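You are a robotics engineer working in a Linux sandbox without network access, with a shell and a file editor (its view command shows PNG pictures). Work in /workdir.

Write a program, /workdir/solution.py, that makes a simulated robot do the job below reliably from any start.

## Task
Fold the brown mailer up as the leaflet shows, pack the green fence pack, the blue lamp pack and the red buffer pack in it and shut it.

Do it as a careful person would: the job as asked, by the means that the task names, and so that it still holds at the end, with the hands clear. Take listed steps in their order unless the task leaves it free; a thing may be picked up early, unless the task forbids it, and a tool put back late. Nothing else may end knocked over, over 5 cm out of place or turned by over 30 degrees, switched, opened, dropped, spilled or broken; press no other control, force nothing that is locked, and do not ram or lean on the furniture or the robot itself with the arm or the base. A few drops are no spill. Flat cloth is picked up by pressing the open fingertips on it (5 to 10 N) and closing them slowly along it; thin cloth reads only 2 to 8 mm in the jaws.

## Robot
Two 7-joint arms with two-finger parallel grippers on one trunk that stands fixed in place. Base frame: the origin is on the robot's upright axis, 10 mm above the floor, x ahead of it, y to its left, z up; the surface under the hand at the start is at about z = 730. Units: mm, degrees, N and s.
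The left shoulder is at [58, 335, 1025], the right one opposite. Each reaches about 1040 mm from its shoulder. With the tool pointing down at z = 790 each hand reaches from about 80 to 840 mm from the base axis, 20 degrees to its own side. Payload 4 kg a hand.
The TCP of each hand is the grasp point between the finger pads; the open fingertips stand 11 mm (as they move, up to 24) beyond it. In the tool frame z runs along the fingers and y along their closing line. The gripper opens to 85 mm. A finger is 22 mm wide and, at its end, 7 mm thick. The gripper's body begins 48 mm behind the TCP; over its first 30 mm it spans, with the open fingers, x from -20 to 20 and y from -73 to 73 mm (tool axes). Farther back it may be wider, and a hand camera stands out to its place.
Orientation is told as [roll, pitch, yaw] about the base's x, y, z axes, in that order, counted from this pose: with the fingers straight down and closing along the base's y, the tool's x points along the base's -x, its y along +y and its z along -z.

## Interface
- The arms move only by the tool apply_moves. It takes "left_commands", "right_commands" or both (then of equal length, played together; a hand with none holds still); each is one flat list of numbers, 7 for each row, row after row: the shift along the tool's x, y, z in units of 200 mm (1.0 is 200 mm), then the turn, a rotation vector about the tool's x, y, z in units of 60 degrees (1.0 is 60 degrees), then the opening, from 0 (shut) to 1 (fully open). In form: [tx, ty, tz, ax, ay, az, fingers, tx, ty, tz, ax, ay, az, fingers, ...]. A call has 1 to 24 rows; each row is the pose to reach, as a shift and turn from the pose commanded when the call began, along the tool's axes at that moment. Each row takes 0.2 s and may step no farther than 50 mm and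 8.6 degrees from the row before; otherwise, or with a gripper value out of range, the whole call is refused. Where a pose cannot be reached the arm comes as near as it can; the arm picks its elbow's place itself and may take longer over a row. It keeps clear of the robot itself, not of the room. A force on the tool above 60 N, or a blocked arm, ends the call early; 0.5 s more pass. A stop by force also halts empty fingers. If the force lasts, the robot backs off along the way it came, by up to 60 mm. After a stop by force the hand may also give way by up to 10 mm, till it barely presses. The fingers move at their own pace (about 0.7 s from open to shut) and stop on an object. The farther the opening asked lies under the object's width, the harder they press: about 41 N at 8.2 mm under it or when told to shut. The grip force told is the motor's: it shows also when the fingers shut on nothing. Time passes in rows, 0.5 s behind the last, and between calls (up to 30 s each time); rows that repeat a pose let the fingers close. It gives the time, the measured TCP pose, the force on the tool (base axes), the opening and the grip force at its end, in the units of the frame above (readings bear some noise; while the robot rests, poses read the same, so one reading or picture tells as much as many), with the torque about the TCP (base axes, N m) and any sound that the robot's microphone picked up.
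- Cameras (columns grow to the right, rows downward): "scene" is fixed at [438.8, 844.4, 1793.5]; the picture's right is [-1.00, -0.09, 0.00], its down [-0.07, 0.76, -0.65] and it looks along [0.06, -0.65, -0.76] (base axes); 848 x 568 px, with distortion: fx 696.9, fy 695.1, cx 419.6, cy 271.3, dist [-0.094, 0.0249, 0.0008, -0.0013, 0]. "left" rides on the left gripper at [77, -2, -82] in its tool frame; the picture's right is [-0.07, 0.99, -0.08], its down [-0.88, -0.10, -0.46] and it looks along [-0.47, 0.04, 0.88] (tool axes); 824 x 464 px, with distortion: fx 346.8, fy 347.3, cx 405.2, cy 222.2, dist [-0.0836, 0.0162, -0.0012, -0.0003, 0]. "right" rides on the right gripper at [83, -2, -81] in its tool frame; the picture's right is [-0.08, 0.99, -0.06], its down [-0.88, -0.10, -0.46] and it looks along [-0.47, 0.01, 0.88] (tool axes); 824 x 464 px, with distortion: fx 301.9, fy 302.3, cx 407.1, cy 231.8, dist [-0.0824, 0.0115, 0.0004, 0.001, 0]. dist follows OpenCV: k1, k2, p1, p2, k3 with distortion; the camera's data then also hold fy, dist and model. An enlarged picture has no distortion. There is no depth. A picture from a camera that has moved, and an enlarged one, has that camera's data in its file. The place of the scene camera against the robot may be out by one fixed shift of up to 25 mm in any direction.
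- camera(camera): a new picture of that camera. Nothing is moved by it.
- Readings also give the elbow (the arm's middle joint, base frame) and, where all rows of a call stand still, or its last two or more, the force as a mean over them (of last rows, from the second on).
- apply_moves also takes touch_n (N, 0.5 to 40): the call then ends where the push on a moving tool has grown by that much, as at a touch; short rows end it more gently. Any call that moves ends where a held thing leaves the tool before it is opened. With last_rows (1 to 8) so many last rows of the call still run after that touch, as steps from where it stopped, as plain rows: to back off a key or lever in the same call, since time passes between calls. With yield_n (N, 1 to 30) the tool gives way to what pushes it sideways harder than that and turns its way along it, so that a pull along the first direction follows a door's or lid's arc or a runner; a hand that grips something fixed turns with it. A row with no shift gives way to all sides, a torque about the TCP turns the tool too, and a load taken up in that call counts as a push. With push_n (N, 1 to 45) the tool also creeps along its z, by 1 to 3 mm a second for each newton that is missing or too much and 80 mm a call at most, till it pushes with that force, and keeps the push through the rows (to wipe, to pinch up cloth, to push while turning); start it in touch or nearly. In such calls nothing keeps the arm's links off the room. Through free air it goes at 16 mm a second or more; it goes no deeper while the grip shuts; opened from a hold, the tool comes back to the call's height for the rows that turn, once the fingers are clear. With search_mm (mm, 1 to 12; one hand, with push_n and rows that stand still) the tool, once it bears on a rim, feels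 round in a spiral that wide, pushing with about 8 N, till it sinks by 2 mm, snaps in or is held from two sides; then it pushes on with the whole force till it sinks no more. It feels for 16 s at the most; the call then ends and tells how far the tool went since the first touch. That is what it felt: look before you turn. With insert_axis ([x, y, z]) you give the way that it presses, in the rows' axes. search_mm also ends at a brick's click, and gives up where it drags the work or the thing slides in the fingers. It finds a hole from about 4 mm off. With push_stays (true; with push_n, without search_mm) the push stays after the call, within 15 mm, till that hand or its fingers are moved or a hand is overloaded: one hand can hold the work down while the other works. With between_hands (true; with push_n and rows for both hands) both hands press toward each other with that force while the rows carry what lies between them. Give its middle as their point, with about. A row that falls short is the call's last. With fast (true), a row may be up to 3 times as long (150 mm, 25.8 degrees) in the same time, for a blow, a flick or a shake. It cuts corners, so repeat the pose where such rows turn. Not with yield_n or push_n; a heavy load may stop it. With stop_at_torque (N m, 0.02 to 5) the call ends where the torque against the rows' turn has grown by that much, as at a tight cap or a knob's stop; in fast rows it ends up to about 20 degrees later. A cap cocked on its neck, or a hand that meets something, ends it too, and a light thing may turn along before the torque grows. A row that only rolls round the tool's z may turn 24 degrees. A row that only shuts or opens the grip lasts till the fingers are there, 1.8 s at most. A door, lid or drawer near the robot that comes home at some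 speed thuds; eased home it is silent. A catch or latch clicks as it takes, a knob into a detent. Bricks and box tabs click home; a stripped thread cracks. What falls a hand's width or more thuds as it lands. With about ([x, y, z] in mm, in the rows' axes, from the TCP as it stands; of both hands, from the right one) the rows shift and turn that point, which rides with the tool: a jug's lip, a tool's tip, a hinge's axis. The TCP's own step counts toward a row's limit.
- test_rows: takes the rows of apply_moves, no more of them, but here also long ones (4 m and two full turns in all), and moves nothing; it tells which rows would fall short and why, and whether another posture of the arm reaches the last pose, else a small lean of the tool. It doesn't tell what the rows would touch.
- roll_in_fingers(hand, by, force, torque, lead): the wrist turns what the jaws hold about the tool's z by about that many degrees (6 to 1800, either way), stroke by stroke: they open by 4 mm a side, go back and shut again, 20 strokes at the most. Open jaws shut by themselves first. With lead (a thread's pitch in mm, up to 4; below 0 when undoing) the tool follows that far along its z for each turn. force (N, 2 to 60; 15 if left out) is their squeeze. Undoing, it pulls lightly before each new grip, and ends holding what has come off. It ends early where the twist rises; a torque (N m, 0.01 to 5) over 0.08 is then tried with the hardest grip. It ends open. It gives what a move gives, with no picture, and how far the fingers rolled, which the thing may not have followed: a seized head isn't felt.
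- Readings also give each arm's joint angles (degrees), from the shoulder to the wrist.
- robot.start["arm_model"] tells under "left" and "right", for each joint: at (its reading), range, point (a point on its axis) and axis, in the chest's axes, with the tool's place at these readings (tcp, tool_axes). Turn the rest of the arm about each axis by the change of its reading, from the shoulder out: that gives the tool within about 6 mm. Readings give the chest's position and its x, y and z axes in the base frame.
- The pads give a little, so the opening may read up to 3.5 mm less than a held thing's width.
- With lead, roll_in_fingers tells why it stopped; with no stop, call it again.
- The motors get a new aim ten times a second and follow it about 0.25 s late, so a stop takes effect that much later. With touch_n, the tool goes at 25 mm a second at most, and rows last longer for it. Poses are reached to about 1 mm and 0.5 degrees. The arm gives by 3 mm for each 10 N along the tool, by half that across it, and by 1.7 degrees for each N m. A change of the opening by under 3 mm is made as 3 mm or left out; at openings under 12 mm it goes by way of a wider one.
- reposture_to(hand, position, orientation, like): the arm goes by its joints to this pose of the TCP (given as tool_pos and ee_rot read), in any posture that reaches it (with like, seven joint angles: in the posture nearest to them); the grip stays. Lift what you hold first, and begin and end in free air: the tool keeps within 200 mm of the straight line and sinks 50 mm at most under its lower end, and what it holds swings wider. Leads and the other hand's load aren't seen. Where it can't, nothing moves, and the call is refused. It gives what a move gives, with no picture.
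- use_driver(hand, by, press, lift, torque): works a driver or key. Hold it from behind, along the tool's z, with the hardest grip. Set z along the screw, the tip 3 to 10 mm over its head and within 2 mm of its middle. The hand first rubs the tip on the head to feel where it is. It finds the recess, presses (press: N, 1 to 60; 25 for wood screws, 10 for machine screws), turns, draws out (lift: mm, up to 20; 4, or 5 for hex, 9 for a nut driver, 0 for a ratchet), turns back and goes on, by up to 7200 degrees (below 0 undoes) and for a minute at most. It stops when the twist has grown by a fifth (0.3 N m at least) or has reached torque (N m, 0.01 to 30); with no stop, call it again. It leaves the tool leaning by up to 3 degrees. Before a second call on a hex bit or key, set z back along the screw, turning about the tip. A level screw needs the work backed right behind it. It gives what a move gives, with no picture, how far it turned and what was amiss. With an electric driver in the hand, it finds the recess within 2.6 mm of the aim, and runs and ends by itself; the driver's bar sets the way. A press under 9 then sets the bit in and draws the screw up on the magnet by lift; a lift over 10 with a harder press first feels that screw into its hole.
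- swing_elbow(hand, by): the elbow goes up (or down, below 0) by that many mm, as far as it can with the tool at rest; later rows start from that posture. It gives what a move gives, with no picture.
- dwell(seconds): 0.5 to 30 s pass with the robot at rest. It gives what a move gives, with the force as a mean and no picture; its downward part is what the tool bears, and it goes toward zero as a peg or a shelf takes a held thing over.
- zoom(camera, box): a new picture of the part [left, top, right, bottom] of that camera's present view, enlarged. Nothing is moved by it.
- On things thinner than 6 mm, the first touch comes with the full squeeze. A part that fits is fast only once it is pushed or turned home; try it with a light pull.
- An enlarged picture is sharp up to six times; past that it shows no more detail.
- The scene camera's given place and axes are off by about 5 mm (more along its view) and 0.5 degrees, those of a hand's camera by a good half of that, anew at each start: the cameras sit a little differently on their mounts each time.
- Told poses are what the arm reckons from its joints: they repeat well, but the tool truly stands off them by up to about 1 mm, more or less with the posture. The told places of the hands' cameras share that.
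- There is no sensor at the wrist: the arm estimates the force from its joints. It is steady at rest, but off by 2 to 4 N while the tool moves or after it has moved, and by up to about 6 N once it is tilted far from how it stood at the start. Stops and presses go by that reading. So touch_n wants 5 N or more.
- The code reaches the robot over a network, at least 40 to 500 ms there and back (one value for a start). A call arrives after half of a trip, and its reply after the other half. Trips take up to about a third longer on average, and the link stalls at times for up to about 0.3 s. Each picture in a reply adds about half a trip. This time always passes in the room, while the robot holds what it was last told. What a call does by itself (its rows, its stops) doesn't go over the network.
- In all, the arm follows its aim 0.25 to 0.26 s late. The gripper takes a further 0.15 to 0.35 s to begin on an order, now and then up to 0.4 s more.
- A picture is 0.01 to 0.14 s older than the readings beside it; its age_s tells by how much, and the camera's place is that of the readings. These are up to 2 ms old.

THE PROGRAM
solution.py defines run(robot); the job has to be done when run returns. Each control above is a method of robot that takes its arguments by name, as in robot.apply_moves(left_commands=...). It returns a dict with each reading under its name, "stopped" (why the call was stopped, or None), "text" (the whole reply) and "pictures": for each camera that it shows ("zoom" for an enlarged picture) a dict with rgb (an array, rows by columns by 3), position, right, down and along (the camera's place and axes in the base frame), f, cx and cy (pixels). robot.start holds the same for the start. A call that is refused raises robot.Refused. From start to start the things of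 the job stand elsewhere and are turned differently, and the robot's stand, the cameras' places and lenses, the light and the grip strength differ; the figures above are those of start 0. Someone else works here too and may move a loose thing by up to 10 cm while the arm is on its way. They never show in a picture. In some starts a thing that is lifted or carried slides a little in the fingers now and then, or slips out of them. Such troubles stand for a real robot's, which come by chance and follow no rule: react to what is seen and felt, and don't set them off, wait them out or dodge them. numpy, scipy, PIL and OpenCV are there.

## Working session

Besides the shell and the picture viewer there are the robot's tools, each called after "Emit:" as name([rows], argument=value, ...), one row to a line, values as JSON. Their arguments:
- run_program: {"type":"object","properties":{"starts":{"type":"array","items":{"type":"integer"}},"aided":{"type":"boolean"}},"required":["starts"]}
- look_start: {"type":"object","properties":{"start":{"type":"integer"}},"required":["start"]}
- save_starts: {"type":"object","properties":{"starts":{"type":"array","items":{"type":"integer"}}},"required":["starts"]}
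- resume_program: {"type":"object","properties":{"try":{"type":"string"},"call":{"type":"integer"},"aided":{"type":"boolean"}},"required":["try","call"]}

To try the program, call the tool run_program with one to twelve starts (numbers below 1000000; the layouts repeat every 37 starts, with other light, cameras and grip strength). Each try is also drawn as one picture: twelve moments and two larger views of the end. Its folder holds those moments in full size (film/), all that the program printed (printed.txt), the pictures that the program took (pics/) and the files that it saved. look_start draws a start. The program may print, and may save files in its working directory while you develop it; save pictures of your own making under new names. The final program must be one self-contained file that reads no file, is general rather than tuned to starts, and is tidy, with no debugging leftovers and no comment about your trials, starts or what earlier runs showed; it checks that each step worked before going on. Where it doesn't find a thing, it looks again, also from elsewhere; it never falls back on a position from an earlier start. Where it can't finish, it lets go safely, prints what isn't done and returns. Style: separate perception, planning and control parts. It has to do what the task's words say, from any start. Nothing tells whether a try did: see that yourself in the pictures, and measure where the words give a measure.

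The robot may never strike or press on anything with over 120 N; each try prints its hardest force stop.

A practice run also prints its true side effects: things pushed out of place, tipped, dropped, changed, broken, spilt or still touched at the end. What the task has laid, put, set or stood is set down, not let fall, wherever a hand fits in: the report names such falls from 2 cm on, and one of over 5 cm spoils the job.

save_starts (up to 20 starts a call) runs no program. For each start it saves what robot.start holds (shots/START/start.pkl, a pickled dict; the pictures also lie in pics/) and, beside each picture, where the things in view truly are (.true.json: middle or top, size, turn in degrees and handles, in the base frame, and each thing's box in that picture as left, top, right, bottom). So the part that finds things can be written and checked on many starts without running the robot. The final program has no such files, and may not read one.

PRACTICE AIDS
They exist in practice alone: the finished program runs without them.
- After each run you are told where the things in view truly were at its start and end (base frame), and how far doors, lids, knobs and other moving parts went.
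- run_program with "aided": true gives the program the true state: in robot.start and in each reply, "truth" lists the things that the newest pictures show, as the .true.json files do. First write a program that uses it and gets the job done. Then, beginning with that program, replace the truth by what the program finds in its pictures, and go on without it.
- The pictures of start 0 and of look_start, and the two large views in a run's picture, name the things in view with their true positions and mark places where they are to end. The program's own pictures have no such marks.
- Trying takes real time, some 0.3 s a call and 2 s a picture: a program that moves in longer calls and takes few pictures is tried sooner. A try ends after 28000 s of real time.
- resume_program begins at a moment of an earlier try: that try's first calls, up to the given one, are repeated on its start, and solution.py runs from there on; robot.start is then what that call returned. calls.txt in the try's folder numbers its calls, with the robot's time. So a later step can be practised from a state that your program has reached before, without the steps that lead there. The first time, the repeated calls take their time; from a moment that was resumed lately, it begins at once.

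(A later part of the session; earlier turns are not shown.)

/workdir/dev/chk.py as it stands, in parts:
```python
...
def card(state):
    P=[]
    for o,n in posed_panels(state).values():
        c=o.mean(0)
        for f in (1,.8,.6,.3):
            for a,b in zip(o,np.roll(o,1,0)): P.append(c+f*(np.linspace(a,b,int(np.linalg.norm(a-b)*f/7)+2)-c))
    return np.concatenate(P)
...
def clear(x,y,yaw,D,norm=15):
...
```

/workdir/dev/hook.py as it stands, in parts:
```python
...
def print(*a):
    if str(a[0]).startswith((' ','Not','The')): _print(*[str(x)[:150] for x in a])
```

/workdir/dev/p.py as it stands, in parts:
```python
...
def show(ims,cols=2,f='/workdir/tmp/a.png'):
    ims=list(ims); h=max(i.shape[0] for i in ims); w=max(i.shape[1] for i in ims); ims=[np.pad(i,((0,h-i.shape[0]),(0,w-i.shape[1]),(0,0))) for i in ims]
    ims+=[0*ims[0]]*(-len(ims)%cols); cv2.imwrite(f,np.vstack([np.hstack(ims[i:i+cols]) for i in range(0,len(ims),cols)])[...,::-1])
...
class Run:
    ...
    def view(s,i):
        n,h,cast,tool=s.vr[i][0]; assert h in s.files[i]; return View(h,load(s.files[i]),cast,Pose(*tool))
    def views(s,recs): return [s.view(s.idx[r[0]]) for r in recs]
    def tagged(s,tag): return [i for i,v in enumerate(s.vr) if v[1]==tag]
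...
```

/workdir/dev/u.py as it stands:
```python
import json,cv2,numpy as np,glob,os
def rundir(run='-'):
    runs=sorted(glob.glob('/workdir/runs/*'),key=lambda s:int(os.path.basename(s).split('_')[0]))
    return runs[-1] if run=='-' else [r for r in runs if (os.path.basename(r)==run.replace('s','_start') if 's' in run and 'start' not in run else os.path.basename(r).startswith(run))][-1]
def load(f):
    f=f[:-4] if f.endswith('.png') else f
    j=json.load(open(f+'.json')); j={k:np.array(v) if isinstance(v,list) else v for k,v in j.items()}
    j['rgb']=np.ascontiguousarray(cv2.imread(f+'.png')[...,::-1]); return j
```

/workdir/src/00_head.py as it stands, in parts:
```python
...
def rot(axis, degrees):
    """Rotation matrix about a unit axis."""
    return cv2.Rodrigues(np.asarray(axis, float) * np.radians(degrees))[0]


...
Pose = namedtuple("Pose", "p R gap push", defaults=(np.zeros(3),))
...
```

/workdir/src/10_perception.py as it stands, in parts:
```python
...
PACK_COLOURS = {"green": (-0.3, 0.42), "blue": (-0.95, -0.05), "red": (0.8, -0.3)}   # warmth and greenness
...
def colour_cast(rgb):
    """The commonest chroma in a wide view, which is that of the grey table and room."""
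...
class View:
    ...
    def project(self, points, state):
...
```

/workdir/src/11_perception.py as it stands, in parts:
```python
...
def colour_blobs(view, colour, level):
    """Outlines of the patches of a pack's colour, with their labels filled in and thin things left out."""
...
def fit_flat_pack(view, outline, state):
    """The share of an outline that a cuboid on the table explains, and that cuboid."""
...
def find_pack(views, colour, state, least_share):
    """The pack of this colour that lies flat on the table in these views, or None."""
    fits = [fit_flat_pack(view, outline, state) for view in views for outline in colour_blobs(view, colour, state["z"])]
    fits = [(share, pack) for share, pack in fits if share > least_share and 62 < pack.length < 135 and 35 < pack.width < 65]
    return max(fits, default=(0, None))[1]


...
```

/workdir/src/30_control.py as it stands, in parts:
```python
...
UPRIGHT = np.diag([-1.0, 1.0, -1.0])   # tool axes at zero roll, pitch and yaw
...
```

```bash
cd /workdir && cat src/11_perception.py; cat dev/p.py; dev/t 057s2 12 3
```

```text
def measure_blank(state, views):
    """Place and size of the flat blank, and with them the errors in the cameras' given places."""
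    spreads = {"x": 50, "y": 50, "z": 10, "yaw": 20, "L": 12, "W": 8, "H": 8}
    state = refine(state, views, spreads, reaches=(20, 12, 8))
    for hand in HAND.values():
        spreads.update(zip(mount_keys(hand), (3, 3, 5, 0.3, 0.3, 0.3)))
        state.update(dict.fromkeys(mount_keys(hand), 0.0))
    return refine(state, views, spreads)


def ear_angle(state, views, key):
    """Ears are seen against other card, so their angle is the one that puts their outline on a change of shade."""
    index = list(posed_panels(state)).index(key)

    def contrast(angle):
        steps = []
        for view in views:
            edges = visible_edges(view, {**state, key: angle}, against_card=True)
            if len(edges.pixel):
                inside, outside = (sample(view.rgb, (edges.pixel + out * edges.normal)[None])[0] + 8 for out in (-2, 2))
                steps += list(np.minimum(np.abs(np.log(inside / outside)).max(1), 0.3)[edges.panel == index])
        return sum(steps) / (len(steps) + 10)

    return float(max(range(-12, 125, 3), key=contrast))


def track(before, outcomes, views):
    """The mailer's state after a step that led to one of these outcomes, or to nothing."""
    changing = list(dict.fromkeys(key for outcome in outcomes for key in outcome if key not in PLACE))
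    folds = [key for key in changing if not key.endswith("ear")]
    settled = [key for key in posed_panels(before) if before[key] and not key.endswith(("ear", "top", "inner"))]
    spreads = {**PLACE, **dict.fromkeys(settled, 6), **dict.fromkeys(folds, 15)}
    score = partial(overlap, views=views)

    def fit(guesses):
        guess = max((climb(one, views, PLACE, levels=3) for one in guesses), key=score)
        return refine(climb(guess, views, {**PLACE, **dict.fromkeys(folds, 16)}, levels=3), views, spreads, guess)

    guesses = [{**before, **outcome} for outcome in outcomes] + [before]
    state = fit(guesses)
    if support(state, views) < 0.8:
        moved = [{**one, "x": one["x"] + x, "y": one["y"] + y, "yaw": one["yaw"] + yaw} for one in guesses
                 for x in range(-100, 101, 50) for y in range(-100, 101, 50) for yaw in range(-40, 41, 20)]
        state = max(state, fit(sorted(moved, key=score)[-4:]), key=partial(support, views=views))
    return {**state, **{key: ear_angle(state, views, key) for key in changing if key not in folds}}


def pack_axes(pack):
    """The directions of a pack's length, width and height, as columns."""
    return rot(Z, pack.yaw) @ rot(V, -pack.pitch)


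def colour_mask(view, colour):
    """The pixels of a pack's colour; glare makes them both brighter and paler."""
    hue = np.array(PACK_COLOURS[colour])
    along = (view.warm * hue[0] + view.green * hue[1]) / (hue @ hue)
    across = (view.green * hue[0] - view.warm * hue[1]) / (hue @ hue)
    glare = np.clip(view.rgb.min(2) / 90, 1, 2)
    return ((along * glare > 0.33) & (np.abs(across) < 0.45 * along) & (view.card < 0.5)).astype(np.uint8)


def colour_blobs(view, colour, level):
    """Outlines of the patches of a pack's colour, with their labels filled in and thin things left out."""
    mask = cv2.morphologyEx(colour_mask(view, colour), cv2.MORPH_CLOSE, np.ones((5, 5)))
    cv2.drawContours(mask, cv2.findContours(mask, cv2.RETR_EXTERNAL, cv2.CHAIN_APPROX_NONE)[0], -1, 1, cv2.FILLED)
    thin = int(12 * view.focal[0] / (view.origin[2] - level)) * 2 + 1
    body = cv2.morphologyEx(mask, cv2.MORPH_OPEN, cv2.getStructuringElement(cv2.MORPH_ELLIPSE, (thin, thin)))
    mask &= cv2.dilate(body, np.ones((5, 5)))
    return [outline[:, 0] for outline in cv2.findContours(mask, cv2.RETR_EXTERNAL, cv2.CHAIN_APPROX_NONE)[0]]


def pack_misfit(pack, view, outline, state):
    """How many pixels outside the pack's picture each point of the outline lies."""
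    cube = np.array([[x, y, z] for x in SIDES for y in SIDES for z in SIDES]) / 2
    pixels = view.project(cube * pack[5:] @ pack_axes(pack).T + pack[:3], state)
    hull = pixels[cv2.convexHull(pixels.astype(np.float32), returnPoints=False).ravel()]
    normals = (np.roll(hull, -1, 0) - hull)[:, ::-1] * [1, -1]
    normals /= np.linalg.norm(normals, axis=1, keepdims=True) + 1e-9
    return (outline @ normals.T - (hull * normals).sum(1)).max(1)


def fit_flat_pack(view, outline, state):
    """The share of an outline that a cuboid on the table explains, and that cuboid."""
    def pack(x, y, yaw, length, width, height):
        return Pack(x, y, state["z"] + height / 2, yaw, 0.0, length, width, height)

    def misfit(values):
        return np.r_[pack_misfit(pack(*values), view, outline, state), 3 * (values[5] - PACK_HEIGHT)]

    middle, sides, turn = cv2.minAreaRect(view.on_level(outline, state["z"] + 10, state)[:, :2].astype(np.float32))
    guess = [*middle, turn + 90 * (sides[0] < sides[1]), max(sides), min(sides), PACK_HEIGHT]
    fit = least_squares(misfit, guess, loss="soft_l1", max_nfev=30)
    return np.mean(np.abs(fit.fun) < 2), pack(*fit.x)


def find_pack(views, colour, state, least_share):
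    """The pack of this colour that lies flat on the table in these views, or None."""
    fits = [fit_flat_pack(view, outline, state) for view in views for outline in colour_blobs(view, colour, state["z"])]
    fits = [(share, pack) for share, pack in fits if share > least_share and 62 < pack.length < 135 and 35 < pack.width < 65]
    return max(fits, default=(0, None))[1]


def find_fallen_pack(views, colour, size, state):
    """A pack of known size that two views show at any height and slope, or None."""
    def misfit(values, outlines):
        return np.concatenate([pack_misfit(Pack(*values, *size), *seen, state) for seen in zip(views, outlines)])

    fits = []
    for outlines in product(*(colour_blobs(view, colour, state["z"]) for view in views)):
        first, second = (view.on_level(outline, state["z"] + 35, state).mean(0) for view, outline in zip(views, outlines))
        for yaw, pitch in ((0, -50), (0, 0), (0, 50), (60, 0), (120, 0)) if np.linalg.norm(first - second) < 60 else ():
            guess = [*(first + second) / 2, state["yaw"] + yaw, pitch]
            fit = least_squares(misfit, guess, args=(outlines,), loss="soft_l1", max_nfev=40)
            fits.append((np.mean(np.abs(fit.fun) < 2), Pack(*fit.x, *size)))
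    return max((fit for fit in fits if fit[0] > 0.4), default=(0, None))[1]


def in_tray(colour, state, views, below):
    """Whether a pack's colour shows in the tray, on top of so many packs."""
    u, v = np.meshgrid(np.arange(12, state["L"] - 12, 2) - state["L"] / 2, np.arange(4, state["W"] - 4, 2) - state["W"] / 2)
    grid = np.stack([u, v, np.full(u.shape, CARD + (below + 1) * PACK_HEIGHT)], -1)
    grid = grid @ rot(Z, state["yaw"]).T + [state["x"], state["y"], state["z"]]
    return any(4 * sample(colour_mask(view, colour), view.project(grid, state)).sum() > 600 for view in views)


def clutter(view, state):
    """Points (x, y) of the table on which coloured things other than card lie."""
    coloured = (np.hypot(view.warm, 2 * view.green) > 0.55) & (view.card < 0.5) & (view.rgb.max(2) > 50)
    coloured = cv2.morphologyEx((coloured * view.clear).astype(np.uint8), cv2.MORPH_OPEN, np.ones((3, 3)))
    pixels = np.argwhere(coloured[::2, ::2])[:, ::-1] * 2
    return view.on_level(pixels, state["z"] + 10, state)[:, :2] if len(pixels) else np.zeros((0, 2))
"""offline access to src/ for perception work"""
import sys,glob,pickle,os,json,time
sys.path.insert(0,'/workdir/dev')
import u as _u
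from u import load,rundir
exec(''.join(open(f).read() for f in sorted(glob.glob('/workdir/src/*.py'))))
np.set_printoptions(precision=1,suppress=True,linewidth=200)
if 'Pose' not in globals(): Pose=namedtuple('Pose','p R gap')
def toolof(start,h,pic,gap=85):
    s=pickle.load(open(f'/workdir/shots/{start}/start.pkl','rb')); p0=s['pictures'][h]
    R0=Rotation.from_euler('xyz',s[h+'_ee_rot'],degrees=True).as_matrix()@np.diag([-1.,1,-1]); C0=np.array([p0[k] for k in ('right','down','along')]).T; C=np.array([pic[k] for k in ('right','down','along')]).T
    Q=C@C0.T; return Pose(pic['position']+Q@(np.array(s[h+'_tool_pos'])-p0['position']),Q@R0,gap)
def draw(view,state,scale=1,inner=False):
    I=(view.rgb*(.6+.4*view.clear[...,None])).astype(np.uint8); I=cv2.resize(I,None,fx=scale,fy=scale,interpolation=cv2.INTER_CUBIC)
    if inner:
        for p in visible_edges(view,state,True).pixel: cv2.circle(I,tuple(np.round(((p+.5)*scale-.5)*16).astype(int).tolist()),16,(0,255,255),-1,cv2.LINE_AA,4)
    e=visible_edges(view,state); o=edge_offsets(view,e,3)
    for p,d in zip(e.pixel,o): cv2.circle(I,tuple(np.round(((p+.5)*scale-.5)*16).astype(int).tolist()),18,(0,0,255) if abs(d)<2.5 else (255,0,0),-1,cv2.LINE_AA,4)
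    return I
def show(ims,cols=2,f='/workdir/tmp/a.png'):
    ims=list(ims); h=max(i.shape[0] for i in ims); w=max(i.shape[1] for i in ims); ims=[np.pad(i,((0,h-i.shape[0]),(0,w-i.shape[1]),(0,0))) for i in ims]
    ims+=[0*ims[0]]*(-len(ims)%cols); cv2.imwrite(f,np.vstack([np.hstack(ims[i:i+cols]) for i in range(0,len(ims),cols)])[...,::-1])
def fmt(s,keys): return ' '.join(f'{k}={s[k]:.1f}' for k in keys)
def recs(f):
    o=[]
    if not os.path.exists(f): return o
    with open(f,'rb') as fo:
        while True:
            try: o.append(pickle.load(fo))
            except EOFError: return o
class Run:
    def __init__(s,r):
        s.d=rundir(r); s.vr=recs(s.d+'/views.pkl'); s.obs=recs(s.d+'/obs.pkl'); s.steps=recs(s.d+'/steps.pkl')
        s.files=sorted([f for f in glob.glob(s.d+'/pics/*t.png')],key=lambda f:int(os.path.basename(f).split('_')[0]))[-len(s.vr):]
        s.idx={v[0][0]:i for i,v in enumerate(s.vr)}
    def view(s,i):
        n,h,cast,tool=s.vr[i][0]; assert h in s.files[i]; return View(h,load(s.files[i]),cast,Pose(*tool))
    def views(s,recs): return [s.view(s.idx[r[0]]) for r in recs]
    def tagged(s,tag): return [i for i,v in enumerate(s.vr) if v[1]==tag]
_src=open('/workdir/dev/hook.py').read(); exec(_src[_src.index('_SH='):_src.index('class _Spy')]); exec(_src[_src.index('def _truth'):_src.index('def _trace')])
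12 put the green pack in 3
322 
326  L[-263,-49,210]g85.0f[0,1,0]
328  L[-265,-49,36]g67.2f[1,2,0]
329  L[-264,-49,5]g67.2f[0,2,-1]
330  L[-265,-49,5]g52.8f[1,2,0]
331  L[-265,-49,105]g52.8f[1,1,-2]
332  L[-265,-49,105]g52.8f[1,1,-2]
333  [thud]
337  L[-200,-47,185]g85.0f[3,3,1]
339  L[-92,-41,185]g85.0f[0,2,1]
341  L[-91,-41,186]g85.0f[1,2,1]
343 
```

```bash
cd /workdir && cat src/10_perception.py; cat dev/m.py; ls runs/056_start7/pics | tail -8; ls runs/057_start2/pics | grep png | tr '\n' ' '
```

```text
# ======================================================================================
# Perception
# ======================================================================================

COARSE = 4            # the overlap search works on pictures shrunk by this factor
PLACE = {"x": 8, "y": 8, "yaw": 4}   # about how far a step may shift the mailer
PACK_COLOURS = {"green": (-0.3, 0.42), "blue": (-0.95, -0.05), "red": (0.8, -0.3)}   # warmth and greenness

Pack = namedtuple("Pack", "x y z yaw pitch length width height")
Edges = namedtuple("Edges", "panel first second share pixel normal")


def chroma(rgb):
    """Warmth (red over blue) and greenness of each pixel, neither of which depends on shade."""
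    red, green, blue = np.moveaxis(np.log(rgb + 4), -1, 0)
    return np.stack([red - blue, green - (red + blue) / 2], -1)


def colour_cast(rgb):
    """The commonest chroma in a wide view, which is that of the grey table and room."""
    smooth = cv2.GaussianBlur(rgb.astype(np.float32), (0, 0), 1.5)
    values = chroma(smooth)[(smooth.min(2) > 50) & (smooth.max(2) < 245)]
    edges = np.linspace(-0.3, 0.3, 61)
    counts = cv2.GaussianBlur(np.histogram2d(*values.T, bins=[edges, edges])[0], (0, 0), 1.5)
    counts *= np.exp(-(edges[:-1, None] / 0.2) ** 2)
    return edges[list(np.unravel_index(counts.argmax(), counts.shape))] + 0.005


def sample(image, pixels):
    """Bilinear samples of an image at a two-dimensional array of pixels; zero outside it."""
    pixels = pixels.astype(np.float32)
    return cv2.remap(image, pixels[..., 0], pixels[..., 1], cv2.INTER_LINEAR)


def mount_keys(hand):
    """Names, in a state, of the shift and turn that correct a hand camera's given place."""
    return [f"{hand} camera {part}" for part in ("x", "y", "z", "rx", "ry", "rz")]


class View:
    """A hand camera's picture, with the parts of it that show card."""

    def __init__(self, hand, picture, cast, tool):
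        self.hand = hand
        self.origin = np.array(picture["position"], float)
        self.axes = np.array([picture["right"], picture["down"], picture["along"]], float).T
        self.focal = np.array([picture["f"], picture.get("fy", picture["f"])])
        self.centre = np.array([picture["cx"], picture["cy"]])
        self.dist = np.array(picture.get("dist", np.zeros(5)), float)
        self.rgb = picture["rgb"].astype(np.float32)
        smooth = cv2.GaussianBlur(self.rgb, (0, 0), 1.0)
        self.warm, self.green = np.moveaxis(chroma(smooth) - cast.astype(np.float32), -1, 0)
        brown = np.abs(self.green - 0.04 * self.warm) < 0.05 + 0.15 * self.warm
        self.card = (np.clip(self.warm / 0.15 - 0.4, 0, 1) * brown).astype(np.float32)
        self.redness = self.rgb[..., 0] - np.float32(np.exp(cast[0])) * self.rgb[..., 2]
        self.clear = self.clear_of_fingers(tool)
        self.votes = cv2.resize((2 * self.card - 1) * self.clear, None, fx=1 / COARSE, fy=1 / COARSE,
                                interpolation=cv2.INTER_AREA)

    def clear_of_fingers(self, tool):
        rows, columns = self.card.shape
        grid = np.stack(np.meshgrid(np.arange(2, columns, 4), np.arange(2, rows, 4)), -1)
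        start, rays = self.rays(grid.reshape(-1, 2), {})
        start, rays = (start - tool.p) @ tool.R, rays @ tool.R
        hidden = np.zeros(len(rays), bool)
        for x in (-13, -5, 5, 13, 22):
            _, y, z = (start + rays * (x - start[0]) / np.minimum(rays[:, :1], -1e-6)).T
            back, out = tip_length(tool.gap) - z, np.abs(y) - tool.gap / 2
            hidden |= (back > (35 if x > 13 else -3)) & (out > np.minimum(-3, 33 - back)) & (out < 14 + 0.4 * back)
        clear = (~hidden).reshape(grid.shape[:2]).astype(np.float32)
        return cv2.resize(clear, (columns, rows), interpolation=cv2.INTER_NEAREST)

    def place(self, state):
        mount = np.array([state.get(key, 0.0) for key in mount_keys(self.hand)])
        return self.origin + self.axes @ mount[:3], self.axes @ rot(mount[3:], 1)

    def project(self, points, state):
        origin, axes = self.place(state)
        local = (points - origin) @ axes
        x, y = np.moveaxis(local[..., :2] / np.maximum(local[..., 2:], 10), -1, 0)
        k1, k2, p1, p2, k3 = self.dist
        r2 = np.minimum(x * x + y * y, 4)
        radial = 1 + r2 * (k1 + r2 * (k2 + r2 * k3)) + 2 * (p1 * y + p2 * x)
        return self.centre + self.focal * np.stack([x * radial + p2 * r2, y * radial + p1 * r2], -1)

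    def rays(self, pixels, state):
        origin, axes = self.place(state)
        flat = (np.asarray(pixels, float) - self.centre) / self.focal
        flat = cv2.undistortPoints(flat[:, None], np.eye(3), self.dist)[:, 0]
        return origin, np.c_[flat, np.ones(len(flat))] @ axes.T

    def on_level(self, pixels, z, state):
        """Where the rays of these pixels meet the level plane at height z."""
        origin, rays = self.rays(pixels, state)
        return origin + rays * (z - origin[2]) / np.minimum(rays[:, 2:], -1e-3)


def slab_corners(view, posed):
    """Corners of all panels as slabs: the face that the camera sees and the lit part of the cut edge."""
    corners = []
    for outline, normal in posed.values():
        toward = normal * np.sign((view.origin - outline[0]) @ normal)
        corners += [outline + toward * CARD / 2, outline + toward * CARD * 0.2]
    return np.concatenate(corners)


def panel_hulls(view, state, posed):
    """Pixels of the slabs' corners and, for each panel, the indices of those that outline it."""
    pixels = view.project(slab_corners(view, posed), state)
    hulls, first = [], 0
    for outline, _ in posed.values():
        own = pixels[first:first + 2 * len(outline)].astype(np.float32)
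        hulls.append(first + cv2.convexHull(own, returnPoints=False).ravel())
        first += len(own)
    return pixels, hulls


def overlap(state, views):
    """Card pixels less other pixels that the mailer would cover in this state."""
    posed, total = posed_panels(state), 0.0
    for view in views:
        pixels, hulls = panel_hulls(view, state, posed)
        pixels = np.round(((pixels + 0.5) / COARSE - 0.5) * 16).astype(np.int32)
        mask = np.zeros(view.votes.shape, np.uint8)
        for hull in hulls:
            cv2.fillConvexPoly(mask, pixels[hull], 1, shift=4)
        total += view.votes[mask > 0].sum()
    return total


def climb(state, views, steps, levels=4):
    """Coarse pattern search for the best overlap; steps gives the first stride of each free value."""
    best = overlap(state, views)
    for level in range(levels):
        for _ in range(12):
            before = best
            for key, step in steps.items():
                for sign in SIDES:
                    trial = {**state, key: state[key] + sign * step / 2 ** level}
                    score = overlap(trial, views)
                    if score > best:
                        state, best = trial, score
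                        break
            if best == before:
                break
    return state


def visible_edges(view, state, against_card=False):
    """Points along the panels' outlines that stand against the room, or also against farther card."""
    posed = posed_panels(state)
    pixels, hulls = panel_hulls(view, state, posed)
    first, second = np.concatenate(hulls), np.concatenate([np.roll(hull, -1) for hull in hulls])
    owner = np.repeat(np.arange(len(hulls)), [len(hull) for hull in hulls])
    along = pixels[second] - pixels[first]
    length = np.linalg.norm(along, axis=1) + 1e-9
    normal = along[:, ::-1] * [1, -1] / length[:, None]
    counts = np.minimum(length // 5, 60).astype(int)
    edge = np.repeat(np.arange(len(first)), counts)
    share = np.concatenate([(np.arange(count) + 0.5) / max(count, 1) for count in counts])[:, None]
    edges = Edges(owner[edge], first[edge], second[edge], share, pixels[first[edge]] + share * along[edge], normal[edge])

    starts = np.searchsorted(owner, np.arange(len(hulls)))
    covered = np.zeros((len(edge), len(hulls)), bool)
    for out in (1.5, 5):
        beyond = (edges.pixel + out * edges.normal) @ normal.T - (pixels[first] * normal).sum(1)
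        covered |= np.maximum.reduceat(beyond, starts, axis=1) < 0
    if against_card:
        sight = edge_points(view, posed, edges) - view.origin
        distance = np.linalg.norm(sight, axis=1)
        for index, (outline, facing) in enumerate(posed.values()):
            reach = (outline[0] - view.origin) @ facing / (sight @ facing + 1e-9)
            covered[:, index] &= (reach - 1) * distance < 8
    keep = ~covered.any(1) & (sample(view.clear, edges.pixel[None])[0] > 0.99)
    return Edges(*(field[keep] for field in edges))


def edge_points(view, posed, edges):
    corners = slab_corners(view, posed)
    return corners[edges.first] * (1 - edges.share) + corners[edges.second] * edges.share


def edge_offsets(view, edges, reach):
    """How many pixels outward of each point the card really ends; NaN where no end is found."""
    if not len(edges.pixel):
        return np.zeros(0)
    steps = np.arange(-reach - 4, reach + 5)
    lines = edges.pixel[:, None] + steps[:, None] * edges.normal[:, None]
    card, clear, redness = (np.lib.stride_tricks.sliding_window_view(sample(image, lines), 9, axis=1)
                            for image in (view.card, view.clear, view.redness))
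    drop = (card[..., :4].mean(2) - card[..., 5:].mean(2)) * (clear.min(2) > 0.99)
    rows, best = np.arange(len(lines)), (drop - 0.25 * np.abs(steps[4:-4]) / (reach + 4)).argmax(1)
    profile = redness[rows, best]
    inside, outside = profile[:, :2].mean(1), profile[:, -2:].mean(1)
    filled = (profile[:, 2:-2].sum(1) - 5 * outside) / np.maximum(inside - outside, 1)
    found = (drop[rows, best] > 0.55) & (np.abs(filled - 2.5) < 2.5)
    return np.where(found, best - reach + filled - 2.5, np.nan)


def refine(state, views, spreads, prior=None, reaches=(10, 5, 3, 3)):
    """Fit the values named in spreads to the card's outline; a spread is how far its value may be off."""
    keys, spread = list(spreads), np.array(list(spreads.values()), float)
    expected = np.array([(prior or state)[key] for key in keys])
    for reach in reaches:
        matches = []
        for view in views:
            edges = visible_edges(view, state)
            matches.append((view, edges, edge_offsets(view, edges, reach)))

        def misfit(trial):
            posed = posed_panels(trial)
            errors = np.concatenate([
                ((view.project(edge_points(view, posed, edges), trial) - edges.pixel) * edges.normal).sum(1) - offsets
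                for view, edges, offsets in matches])
            return errors[np.isfinite(errors)]

        errors = misfit(state)
        slopes = np.stack([(misfit({**state, key: state[key] + 0.01}) - errors) / 0.01 for key in keys], 1)
        values, change = np.array([state[key] for key in keys]), np.zeros(len(keys))
        for scale in np.geomspace(reach / 2, max(reach / 8, 0.6), 5):
            weighted = slopes.T / (1 + ((errors + slopes @ change) / scale) ** 2)
            change = np.linalg.solve(weighted @ slopes + np.diag(4 / spread ** 2),
                                     4 * (expected - values) / spread ** 2 - weighted @ errors)
        state = {**state, **dict(zip(keys, values + change))}
    return state


def support(state, views):
    """The share of the outline at which the pictures really show the card's end."""
    hits = np.concatenate([np.abs(edge_offsets(view, visible_edges(view, state), 3)) < 2.5 for view in views])
    return hits.sum() / (len(hits) + 1)


def find_blank(state, views):
    """Rough place of the flat blank from nothing but its height and about its size."""
    seeds = []
    for view in views:
        count, labels, stats, _ = cv2.connectedComponentsWithStats((view.votes > 0.5).astype(np.uint8))
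        for label in 1 + np.argsort(-stats[1:count, cv2.CC_STAT_AREA])[:2]:
            pixels = (np.argwhere(labels == label)[:, ::-1] + 0.5) * COARSE
            middle = np.percentile(view.on_level(pixels, state["z"], state), [3, 97], axis=0).mean(0)
            for yaw in range(-180, 180, 20):
                x, y, _ = middle - rot(Z, yaw) @ V * 80
                seeds.append({**state, "x": x, "y": y, "yaw": yaw})
    seeds.sort(key=lambda seed: -overlap(seed, views))
    found = [climb(seed, views, {"x": 32, "y": 32, "yaw": 12}, levels=3) for seed in seeds[:8]]
    return max(found, key=lambda one: overlap(one, views), default=None)


#!/usr/bin/env python3
"""montage: m.py [run|-] cols width pattern..."""
import sys,glob,os
from PIL import Image, ImageDraw
run=sys.argv[1]; runs=sorted(glob.glob('/workdir/runs/*'),key=lambda s:int(os.path.basename(s).split('_')[0]))
from u import rundir; d=rundir(run)
cols=int(sys.argv[2]); w=int(sys.argv[3]); fs=[]
for p in sys.argv[4:]:
    if p.startswith('film'): fs+=sorted(glob.glob(f'{d}/film/*.png'))
    elif p[0]=='-': fs+=[f for f in sorted(glob.glob(f'{d}/pics/*.png'))][int(p):]
    elif p[0]=='/': fs+=sorted(glob.glob(f'{d}{p}*.png'))
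    else: fs+=sorted(glob.glob(f'{d}/pics/*{p}*.png'))
ims=[Image.open(f).convert('RGB') for f in fs]; ims=[i.resize((w,i.height*w//i.width),Image.LANCZOS) for i in ims]; h=max(i.height for i in ims)
W=Image.new('RGB',(w*min(cols,len(ims)),h*((len(ims)+cols-1)//cols)))
for k,(i,f) in enumerate(zip(ims,fs)):
    ImageDraw.Draw(i).text((3,3),os.path.basename(f)[:-4],fill=(255,255,0)); W.paste(i,(k%cols*w,k//cols*h))
W.save('/workdir/tmp/a.png'); print(d,len(fs))
300_left.json
300_left.png
301_right.json
301_right.png
304_left.json
304_left.png
305_right.json
305_right.png
208_scene.png 222_left.png 223_right.png 224_scene.png 257_left.png 258_right.png 259_scene.png 287_left.png 288_right.png 289_scene.png 291_left.png 292_right.png 295_left.png 302_left.png 303_right.png 304_scene.png 306_left.png 308_left.png 310_left.png 312_left.png 313_right.png 314_scene.png 316_left.png 317_right.png 319_left.png 326_left.png 327_right.png 328_scene.png 330_left.png 332_left.png 334_left.png 336_left.png 337_right.png 338_scene.png 340_left.png 341_right.png 343_left.png 350_left.png 351_right.png 352_scene.png 354_left.png 356_left.png 358_left.png 360_left.png 361_right.png 362_scene.png 364_left.png 365_right.png 368_left.png 375_left.png 376_right.png 377_scene.png 379_left.png 381_left.png 383_left.png 385_left.png 386_right.png 387_scene.png 
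```

```bash
cd /workdir && cat > tmp/q1.py <<'EOF'
exec(open('/workdir/dev/p.py').read())
ims=[]
for r,n in (('056s7',2),('057s2',3)):
    R=Run(r); st=[s for s in R.steps if s['step']==12][0]['job']['state']
    for i in R.tagged('12a')[:n]:
        v=R.view(i); I=v.rgb.astype(np.uint8).copy(); T=R.vr[i][2].get('green fence pack')
        print(r,i,v.hand,T and (T['centre'],T['size'],T['yaw']), 'z',st['z'])
        for o in colour_blobs(v,'green',st['z']):
            s,p=fit_flat_pack(v,o,st); print('   ',round(s,2),np.array(p)); cv2.polylines(I,[o],True,(255,0,255),1)
        ims.append(I)
show([ims[0],ims[1],ims[2],ims[4]])
EOF
python3 tmp/q1.py
```

```text
056s7 6 left ([451.0, -294.0, 751.0], [113.0, 54.0, 16.0], -107.0) z 743.0484583118231
    0.91 [832.9 520.6 751.3  91.    0.  101.1  42.1  16.5]
056s7 7 right ([451.0, -294.0, 751.0], [113.0, 54.0, 16.0], -107.0) z 743.0484583118231
    0.62 [ 768.  -468.7  751.4  163.5    0.    56.    66.7   16.7]
    0.78 [ 706.6 -439.   751.3    6.2    0.   -21.9  -26.7   16.5]
    0.51 [ 665.6 -363.8  751.3  150.8    0.    77.5   54.2   16.5]
057s2 6 left ([461.0, 318.0, 747.0], [112.0, 53.0, 18.0], -69.0) z 735.8476393534776
    0.64 [803.9 530.7 744.    1.6   0.   28.6  20.8  16.3]
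    0.92 [821.1 453.5 744.   98.6   0.  100.5  36.4  16.3]
    1.0 [458.3 318.  744.1 110.9   0.  113.9  53.7  16.5]
057s2 7 right ([461.0, 318.0, 747.0], [112.0, 53.0, 18.0], -69.0) z 735.8476393534776
    0.22 [ 796.1 -469.9  772.   136.3    0.   136.3  -47.    72.3]
057s2 8 left ([461.0, 318.0, 747.0], [112.0, 53.0, 18.0], -69.0) z 735.8476393534776
    0.52 [798.4 622.6 736.7  97.4   0.  181.1  36.8   1.8]
    0.99 [458.5 318.7 744.1 110.6   0.  113.9  54.8  16.5]
```

View /workdir/tmp/a.png

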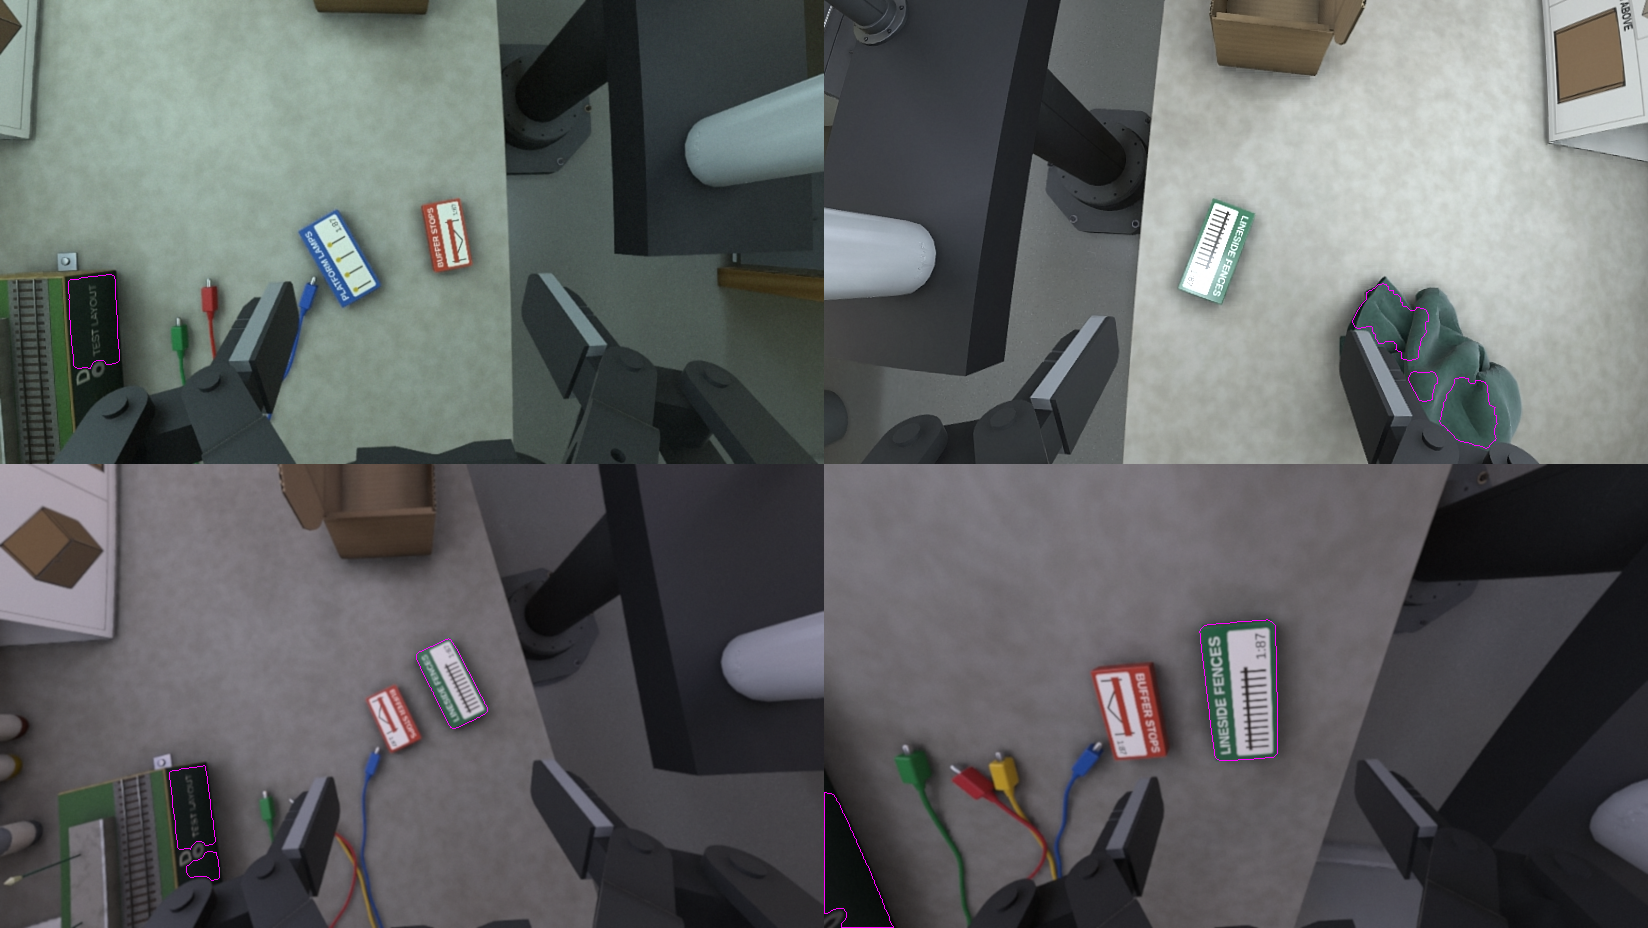

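```bash
cd /workdir && sed -n '255,259p' runs/057_start2/calls.txt | cut -c1-400; grep -n "g[45][0-9]\.[0-9]" runs/049_start19/trace.txt runs/053_start1/trace.txt | grep -v "L\[.*R\[" | head -20 | cut -c1-120; python3 - <<'EOF'
import json,glob
for s in range(20):
    o={}
    for f in glob.glob(f'/workdir/shots/{s}/pics/*.true.json'):
        t=json.load(open(f)); t=t if isinstance(t,list) else t.get('things',t)
        for e in t:
            if 'pack' in e['name']: o[e['name'][0]]=[round(x) for x in e['size']]+[round(x) for x in e['centre'][:2]]
    print(s,o)
EOF
```

```text
255 526.8 s apply_moves
256 528.7 s apply_moves
257 530.0 s apply_moves
258 532.9 s apply_moves
259 535.8 s apply_moves
runs/049_start19/trace.txt:51:243  R[319,35,5]g53.5f[1,2,1]
runs/049_start19/trace.txt:52:244  R[319,35,31]g53.5f[1,1,0]
runs/049_start19/trace.txt:53:246  R[0,0,97]g50.4f[-1,0,1]
runs/049_start19/trace.txt:54:247  R[0,-1,168]g50.4f[1,1,0]
runs/049_start19/trace.txt:61:260  R[205,-19,6]g53.9f[1,2,0]
runs/049_start19/trace.txt:62:261  R[205,-18,31]g53.9f[1,1,-1]
runs/049_start19/trace.txt:63:262  R[0,0,96]g53.9f[0,1,1]
runs/049_start19/trace.txt:64:263  R[0,0,9]g53.9f[1,1,2] x=496
runs/049_start19/trace.txt:74:280  L[-317,-106,6]g47.6f[0,1,-2]
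runs/049_start19/trace.txt:75:281  L[-317,-107,31]g47.6f[-1,-1,-1]
runs/049_start19/trace.txt:76:282  L[0,-1,95]g47.6f[-1,-1,0]
runs/049_start19/trace.txt:77:283  L[0,0,24]g47.9f[-1,1,0]
runs/049_start19/trace.txt:78:284  L[0,0,26]g56.0f[-1,1,0]
runs/049_start19/trace.txt:79:285  L[0,0,46]g56.0f[0,0,-1]
runs/049_start19/trace.txt:85:297  L[-345,-23,35]g58.1f[0,-3,0]
runs/049_start19/trace.txt:86:298  L[-344,-23,5]g58.1f[-1,1,-1]
runs/049_start19/trace.txt:87:299  L[-346,-23,6]g43.8f[-1,1,0]
runs/049_start19/trace.txt:88:300  L[-345,-23,30]g43.8f[-1,-2,0]
runs/049_start19/trace.txt:89:302  L[0,-1,95]g42.0f[0,-2,-2]
runs/049_start19/trace.txt:90:303  L[0,0,165]g42.0f[0,-1,-2]
0 {'g': [111, 53, 16, 364, -362], 'b': [91, 46, 15, 425, 328], 'r': [79, 44, 15, 541, 294]}
1 {'g': [112, 53, 16, 471, 398], 'b': [101, 51, 15, 534, -269], 'r': [79, 44, 15, 347, 400]}
2 {'g': [112, 53, 18, 460, 345], 'b': [89, 45, 16, 565, -351], 'r': [80, 45, 15, 542, 359]}
3 {'g': [119, 56, 17, 464, 444], 'b': [89, 45, 15, 439, -224], 'r': [83, 47, 17, 326, 451]}
4 {'g': [112, 53, 16, 320, 275], 'b': [93, 47, 15, 390, 289], 'r': [86, 49, 15, 333, -420]}
5 {'g': [115, 54, 18, 350, -455], 'b': [98, 50, 16, 286, 231], 'r': [83, 47, 16, 393, 263]}
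6 {'g': [106, 50, 16, 367, 396], 'b': [99, 50, 16, 469, -359], 'r': [78, 44, 15, 451, 396]}
7 {'g': [113, 54, 16, 451, -294], 'b': [99, 50, 16, 543, 454], 'r': [77, 43, 17, 421, 430]}
8 {'g': [115, 54, 18, 403, 382], 'b': [88, 45, 17, 432, -298], 'r': [83, 46, 17, 292, 401]}
9 {'g': [113, 53, 16, 469, 331], 'b': [98, 49, 15, 371, 307], 'r': [80, 45, 17, 390, -352]}
10 {'g': [110, 52, 18, 470, 225], 'b': [101, 51, 16, 583, 239], 'r': [86, 48, 16, 343, -458]}
11 {'g': [102, 48, 18, 554, -185], 'b': [91, 46, 16, 413, 470], 'r': [85, 48, 17, 550, 428]}
12 {'g': [118, 56, 18, 407, -437], 'b': [88, 45, 15, 450, 268], 'r': [78, 44, 17, 560, 218]}
13 {'g': [108, 51, 18, 547, 315], 'b': [93, 47, 17, 646, 261], 'r': [78, 44, 15, 414, -382]}
14 {'g': [118, 56, 16, 470, 298], 'b': [93, 47, 17, 502, -393], 'r': [78, 44, 15, 384, 255]}
15 {'g': [110, 52, 17, 467, -374], 'b': [88, 44, 15, 510, 301], 'r': [77, 43, 16, 408, 262]}
16 {'g': [110, 52, 17, 419, 350], 'b': [100, 50, 16, 500, 401], 'r': [79, 44, 17, 514, -265]}
17 {'g': [116, 55, 17, 392, 198], 'b': [98, 49, 16, 318, -463], 'r': [83, 47, 15, 503, 160]}
18 {'g': [110, 52, 17, 337, 229], 'b': [91, 46, 17, 434, -432], 'r': [82, 46, 16, 431, 244]}
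19 {'g': [116, 55, 16, 534, -325], 'b': [96, 49, 17, 382, 306], 'r': [79, 44, 16, 464, 337]}
```

Emit:
save_starts(starts=[37,38,39,40,41,42,43,44,45,46,47,48,49,50,51,52,53,54,55,56])

```text
shots/37: start.pkl, pics/000_scene.true.json, pics/000_right.true.json, pics/000_left.true.json
shots/38: start.pkl, pics/000_scene.true.json, pics/000_right.true.json, pics/000_left.true.json
shots/39: start.pkl, pics/000_scene.true.json, pics/000_right.true.json, pics/000_left.true.json
shots/40: start.pkl, pics/000_scene.true.json, pics/000_right.true.json, pics/000_left.true.json
shots/41: start.pkl, pics/000_scene.true.json, pics/000_right.true.json, pics/000_left.true.json
shots/42: start.pkl, pics/000_scene.true.json, pics/000_right.true.json, pics/000_left.true.json
shots/43: start.pkl, pics/000_scene.true.json, pics/000_right.true.json, pics/000_left.true.json
shots/44: start.pkl, pics/000_scene.true.json, pics/000_right.true.json, pics/000_left.true.json
shots/45: start.pkl, pics/000_scene.true.json, pics/000_right.true.json, pics/000_left.true.json
shots/46: start.pkl, pics/000_scene.true.json, pics/000_right.true.json, pics/000_left.true.json
shots/47: start.pkl, pics/000_scene.true.json, pics/000_right.true.json, pics/000_left.true.json
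shots/48: start.pkl, pics/000_scene.true.json, pics/000_right.true.json, pics/000_left.true.json
shots/49: start.pkl, pics/000_scene.true.json, pics/000_right.true.json, pics/000_left.true.json
shots/50: start.pkl, pics/000_scene.true.json, pics/000_right.true.json, pics/000_left.true.json
shots/51: start.pkl, pics/000_scene.true.json, pics/000_right.true.json, pics/000_left.true.json
shots/52: start.pkl, pics/000_scene.true.json, pics/000_right.true.json, pics/000_left.true.json
shots/53: start.pkl, pics/000_scene.true.json, pics/000_right.true.json, pics/000_left.true.json
shots/54: start.pkl, pics/000_scene.true.json, pics/000_right.true.json, pics/000_left.true.json
shots/55: start.pkl, pics/000_scene.true.json, pics/000_right.true.json, pics/000_left.true.json
shots/56: start.pkl, pics/000_scene.true.json, pics/000_right.true.json, pics/000_left.true.json
```

```bash
cd /workdir && ls runs | tr '\n' ' ' | tail -c 900; echo; ls runs/045_start1/ runs/045_start1/pics | grep -v json | tr '\n' ' '; ls tmp/*.py | tr '\n' ' '; cat dev/u.py; python3 -c "
import json; t=json.load(open('/workdir/shots/44/pics/000_right.true.json')); print(type(t), [e for e in (t if isinstance(t,list) else t['things']) if 'pack' in e['name'] or e['name']=='brown mailer'])"
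```

```text
art0 003_start2 004_start2 005_start2 006_start2 007_start2 008_start2 009_start2 010_start2 011_start2 012_start19 012_start8 013_start19 014_start19 015_start19 016_start19 017_start19 018_start19 019_start19 020_start19 021_start19 022_start19 023_start19 024_start15 024_start17 024_start18 024_start4 024_start5 024_start8 024_start9 025_start12 025_start15 025_start8 025_start9 026_start19 027_start19 028_start19 029_start19 030_start19 031_start19 032_start19 033_start15 033_start19 034_start19 035_start19 036_start19 037_start19 038_start19 039_start19 040_start19 041_start19 042_start19 043_start19 044_start19 045_start1 045_start10 045_start13 045_start2 045_start4 046_start19 047_start19 048_start19 049_start19 050_start1 050_start10 050_start17 050_start2 051_start17 052_start17 053_start1 054_start0 054_start10 054_start2 054_start7 055_start2 055_start7 056_start7 057_start2 
runs/045_start1/: calls.txt film film.png ik.pkl log.txt pics printed.txt solution.py  runs/045_start1/pics: 000_left.png 000_right.png 000_scene.png 003_scene.png 005_left.png 006_right.png 009_left.png 010_right.png tmp/c.py tmp/ca.py tmp/col.py tmp/e1.py tmp/e2.py tmp/e3.py tmp/e4.py tmp/e5.py tmp/e6.py tmp/e7.py tmp/e8.py tmp/fb.py tmp/g.py tmp/ik1.py tmp/k1.py tmp/k2.py tmp/k3.py tmp/lay.py tmp/leaf.py tmp/o.py tmp/o2.py tmp/q1.py tmp/r1.py tmp/s1.py tmp/s2.py tmp/s3.py tmp/w.py tmp/w2.py import json,cv2,numpy as np,glob,os
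def rundir(run='-'):
    runs=sorted(glob.glob('/workdir/runs/*'),key=lambda s:int(os.path.basename(s).split('_')[0]))
    return runs[-1] if run=='-' else [r for r in runs if (os.path.basename(r)==run.replace('s','_start') if 's' in run and 'start' not in run else os.path.basename(r).startswith(run))][-1]
def load(f):
    f=f[:-4] if f.endswith('.png') else f
    j=json.load(open(f+'.json')); j={k:np.array(v) if isinstance(v,list) else v for k,v in j.items()}
    j['rgb']=np.ascontiguousarray(cv2.imread(f+'.png')[...,::-1]); return j
<class 'dict'> [{'name': 'brown mailer', 'centre': [537.0, 90.0, 745.0], 'size': [214.0, 127.0, 3.0], 'yaw': -95.0, 'tilt': 0, 'foot_top_z': [743.0, 746.0], 'box': [533, 59, 808, 214]}, {'name': 'green fence pack', 'centre': [451.0, -294.0, 751.0], 'size': [113.0, 54.0, 16.0], 'yaw': -107.0, 'tilt': 0, 'foot_top_z': [743.0, 759.0], 'box': [138, 14, 288, 120]}, {'name': 'blue lamp pack', 'centre': [543.0, 454.0, 751.0], 'size': [99.0, 50.0, 16.0], 'yaw': -61.0, 'tilt': 0, 'foot_top_z': [743.0, 759.0]}, {'name': 'red buffer pack', 'centre': [421.0, 430.0, 751.0], 'size': [77.0, 43.0, 17.0], 'yaw': -81.0, 'tilt': 0, 'foot_top_z': [743.0, 760.0]}]
```

```bash
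cd /workdir && cat > dev/packset.py <<'EOF'
"""all views with known packs -> list of (name, makeview, state, {colour:truth})"""
def packset():
    out=[]
    for d in sorted(glob.glob('/workdir/shots/*'),key=lambda s:int(s.split('/')[-1])):
        s=pickle.load(open(d+'/start.pkl','rb')); T={}
        for f in glob.glob(d+'/pics/*.true.json'): T.update({e['name']:e for e in json.load(open(f))['things']})
        P={n.split()[0]:e for n,e in T.items() if n.endswith('pack')}; z=T['brown mailer']['foot_top_z'][0]
        for h in ('left','right'):
            R0=Rotation.from_euler('xyz',s[h+'_ee_rot'],degrees=True).as_matrix()@UPRIGHT; p=s['pictures'][h]
            out.append((d.split('/')[-1]+h[0],partial(View,h,p,colour_cast(p['rgb']),Pose(np.array(s[h+'_tool_pos']),R0,85)),{'z':z},P))
    for d in sorted(glob.glob('/workdir/runs/*/views.pkl')):
        r=d.split('/')[-2]; R=Run(r)
        if not R.obs: continue
        st=R.obs[0][5]
        for i,(rec,tag,T) in enumerate(R.vr):
            P={n.split()[0]:e for n,e in T.items() if n.endswith('pack')}; tilt=np.degrees(np.arccos(-rec[3][1][2,2]))
            if tilt<40 and P: out.append((f'{r[:3]}s{r[9:]}:{i}',partial(R.view,i),st,P))
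    return out
def corners(v,e,st):
    c=np.array([[x,y,z] for x in (-.5,.5) for y in (-.5,.5) for z in (-.5,.5)])*e['size']@rot(Z,e['yaw']).T+e['centre']; return v.project(c,st)
def whole(v,e,st):
    if e['centre'][2]>st['z']+14 or e.get('tilt',0)>5: return False
    px=corners(v,e,st)
    if px.min()<2 or px[:,0].max()>821 or px[:,1].max()>461: return False
    m=np.zeros(v.card.shape,np.uint8); cv2.fillConvexPoly(m,cv2.convexHull(px.astype(np.int32)),1)
    return v.clear[m>0].mean()>.98 and v.card[m>0].mean()<.15
EOF
cat > dev/tpack.py <<'EOF'
exec(open('/workdir/dev/p.py').read()); exec(open('/workdir/dev/packset.py').read())
if len(sys.argv)>1: exec(open(sys.argv[1]).read())
crops=[]; n=0; E=[]; t0=time.time(); S=packset()
def crop(v,px,txt):
    c=px.mean(0); r=max(np.ptp(px,axis=0).max()*.6,30); I=cv2.resize(cv2.getRectSubPix(v.rgb.astype(np.uint8),(int(2*r),int(2*r)),tuple(c.tolist())),(160,160)); cv2.putText(I,txt,(2,12),0,.4,(255,255,0)); crops.append(I)
for name,mk,st,P in S:
    v=mk()
    for c in PACK_COLOURS:
        e=P.get(c); p=find_pack([v],c,st,.75); w=e and whole(v,e,st); n+=bool(w)
        if p and (not e or np.hypot(p.x-e['centre'][0],p.y-e['centre'][1])>15): print('FALSE',name,c,np.array(p),e and e['centre']); crop(v,corners(v,dict(size=p[5:],yaw=p.yaw,centre=p[:3]),st),'F '+name)
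        elif w and not p: print('miss',name,c,end='; '); crop(v,corners(v,e,st),'m '+name)
        elif p: E.append([p.x-e['centre'][0],p.y-e['centre'][1],(p.yaw-e['yaw']+90)%180-90,p.length-e['size'][0],p.width-e['size'][1]])
E=np.array(E); print('\n',len(S),'views',n,'whole',len(E),'found',round(time.time()-t0),'s\n',np.percentile(E,[0,5,50,95,100],axis=0))
if crops: show(crops[:40],8)
EOF
python3 dev/tpack.py
```

```text
FALSE 2l blue [ 562.9 -335.7  746.3   95.     0.    82.3   42.7   16.5] [565.0, -351.0, 746.0]
FALSE 2r green [820.9 471.  746.3  39.1   0.   64.   39.   16.7] [460.0, 345.0, 747.0]
FALSE 6l green [755.4 478.6 754.2  95.1   0.   95.9  35.6  16.5] [367.0, 396.0, 754.0]
FALSE 7l green [835.9 524.7 751.3  91.1   0.   93.5  46.4  16.6] [451.0, -294.0, 751.0]
miss 10r green; miss 10r blue; miss 13r green; miss 15r blue; miss 17r green; miss 17r red; miss 19r green; miss 19r blue; miss 19r red; miss 37r red; miss 39l blue; miss 39l red; FALSE 48l green [831.8 573.  747.3  93.9   0.   91.6  49.5  16.6] [554.0, -185.0, 748.0]
miss 48l red; FALSE 48r red [548.7 411.6 740.7 127.6   0.   71.3  46.3   3.5] [550.0, 428.0, 747.0]
miss 49r red; miss 56r green; miss 56r blue; miss 56r red; miss 050s1:5 green; miss 050s10:4 green; miss 050s2:5 green; miss 054s0:5 blue; miss 054s10:4 green; miss 054s2:5 green; miss 055s2:5 green; FALSE 055s7:16 green [829.9 517.2 751.3  90.9   0.  102.1  36.8  16.4] [451.0, -294.0, 751.0]
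FALSE 056s7:6 green [832.9 520.6 751.3  91.    0.  101.1  42.1  16.5] [451.0, -294.0, 751.0]
miss 056s7:7 green; FALSE 056s7:8 green [832.8 521.  751.3  90.7   0.  101.7  42.6  16.5] [451.0, -294.0, 751.0]
miss 056s7:9 green; FALSE 056s7:10 green [833.2 520.5 751.3  91.1   0.  101.9  42.6  16.5] [451.0, -294.0, 751.0]
miss 056s7:11 green; FALSE 056s7:12 green [833.1 520.5 751.3  90.9   0.  101.1  42.9  16.6] [451.0, -294.0, 751.0]
miss 056s7:13 green; 
 211 views 253 whole 236 found 30 s
 [[-8.  -9.8 -0.9 -7.8 -9.4]
 [-4.6 -5.3 -0.5 -2.8 -2.4]
 [-0.4  0.2 -0.   0.   0.1]
 [ 2.3  3.4  0.7  1.9  2.3]
 [ 6.6  5.6  3.4  3.2  2.8]]
```

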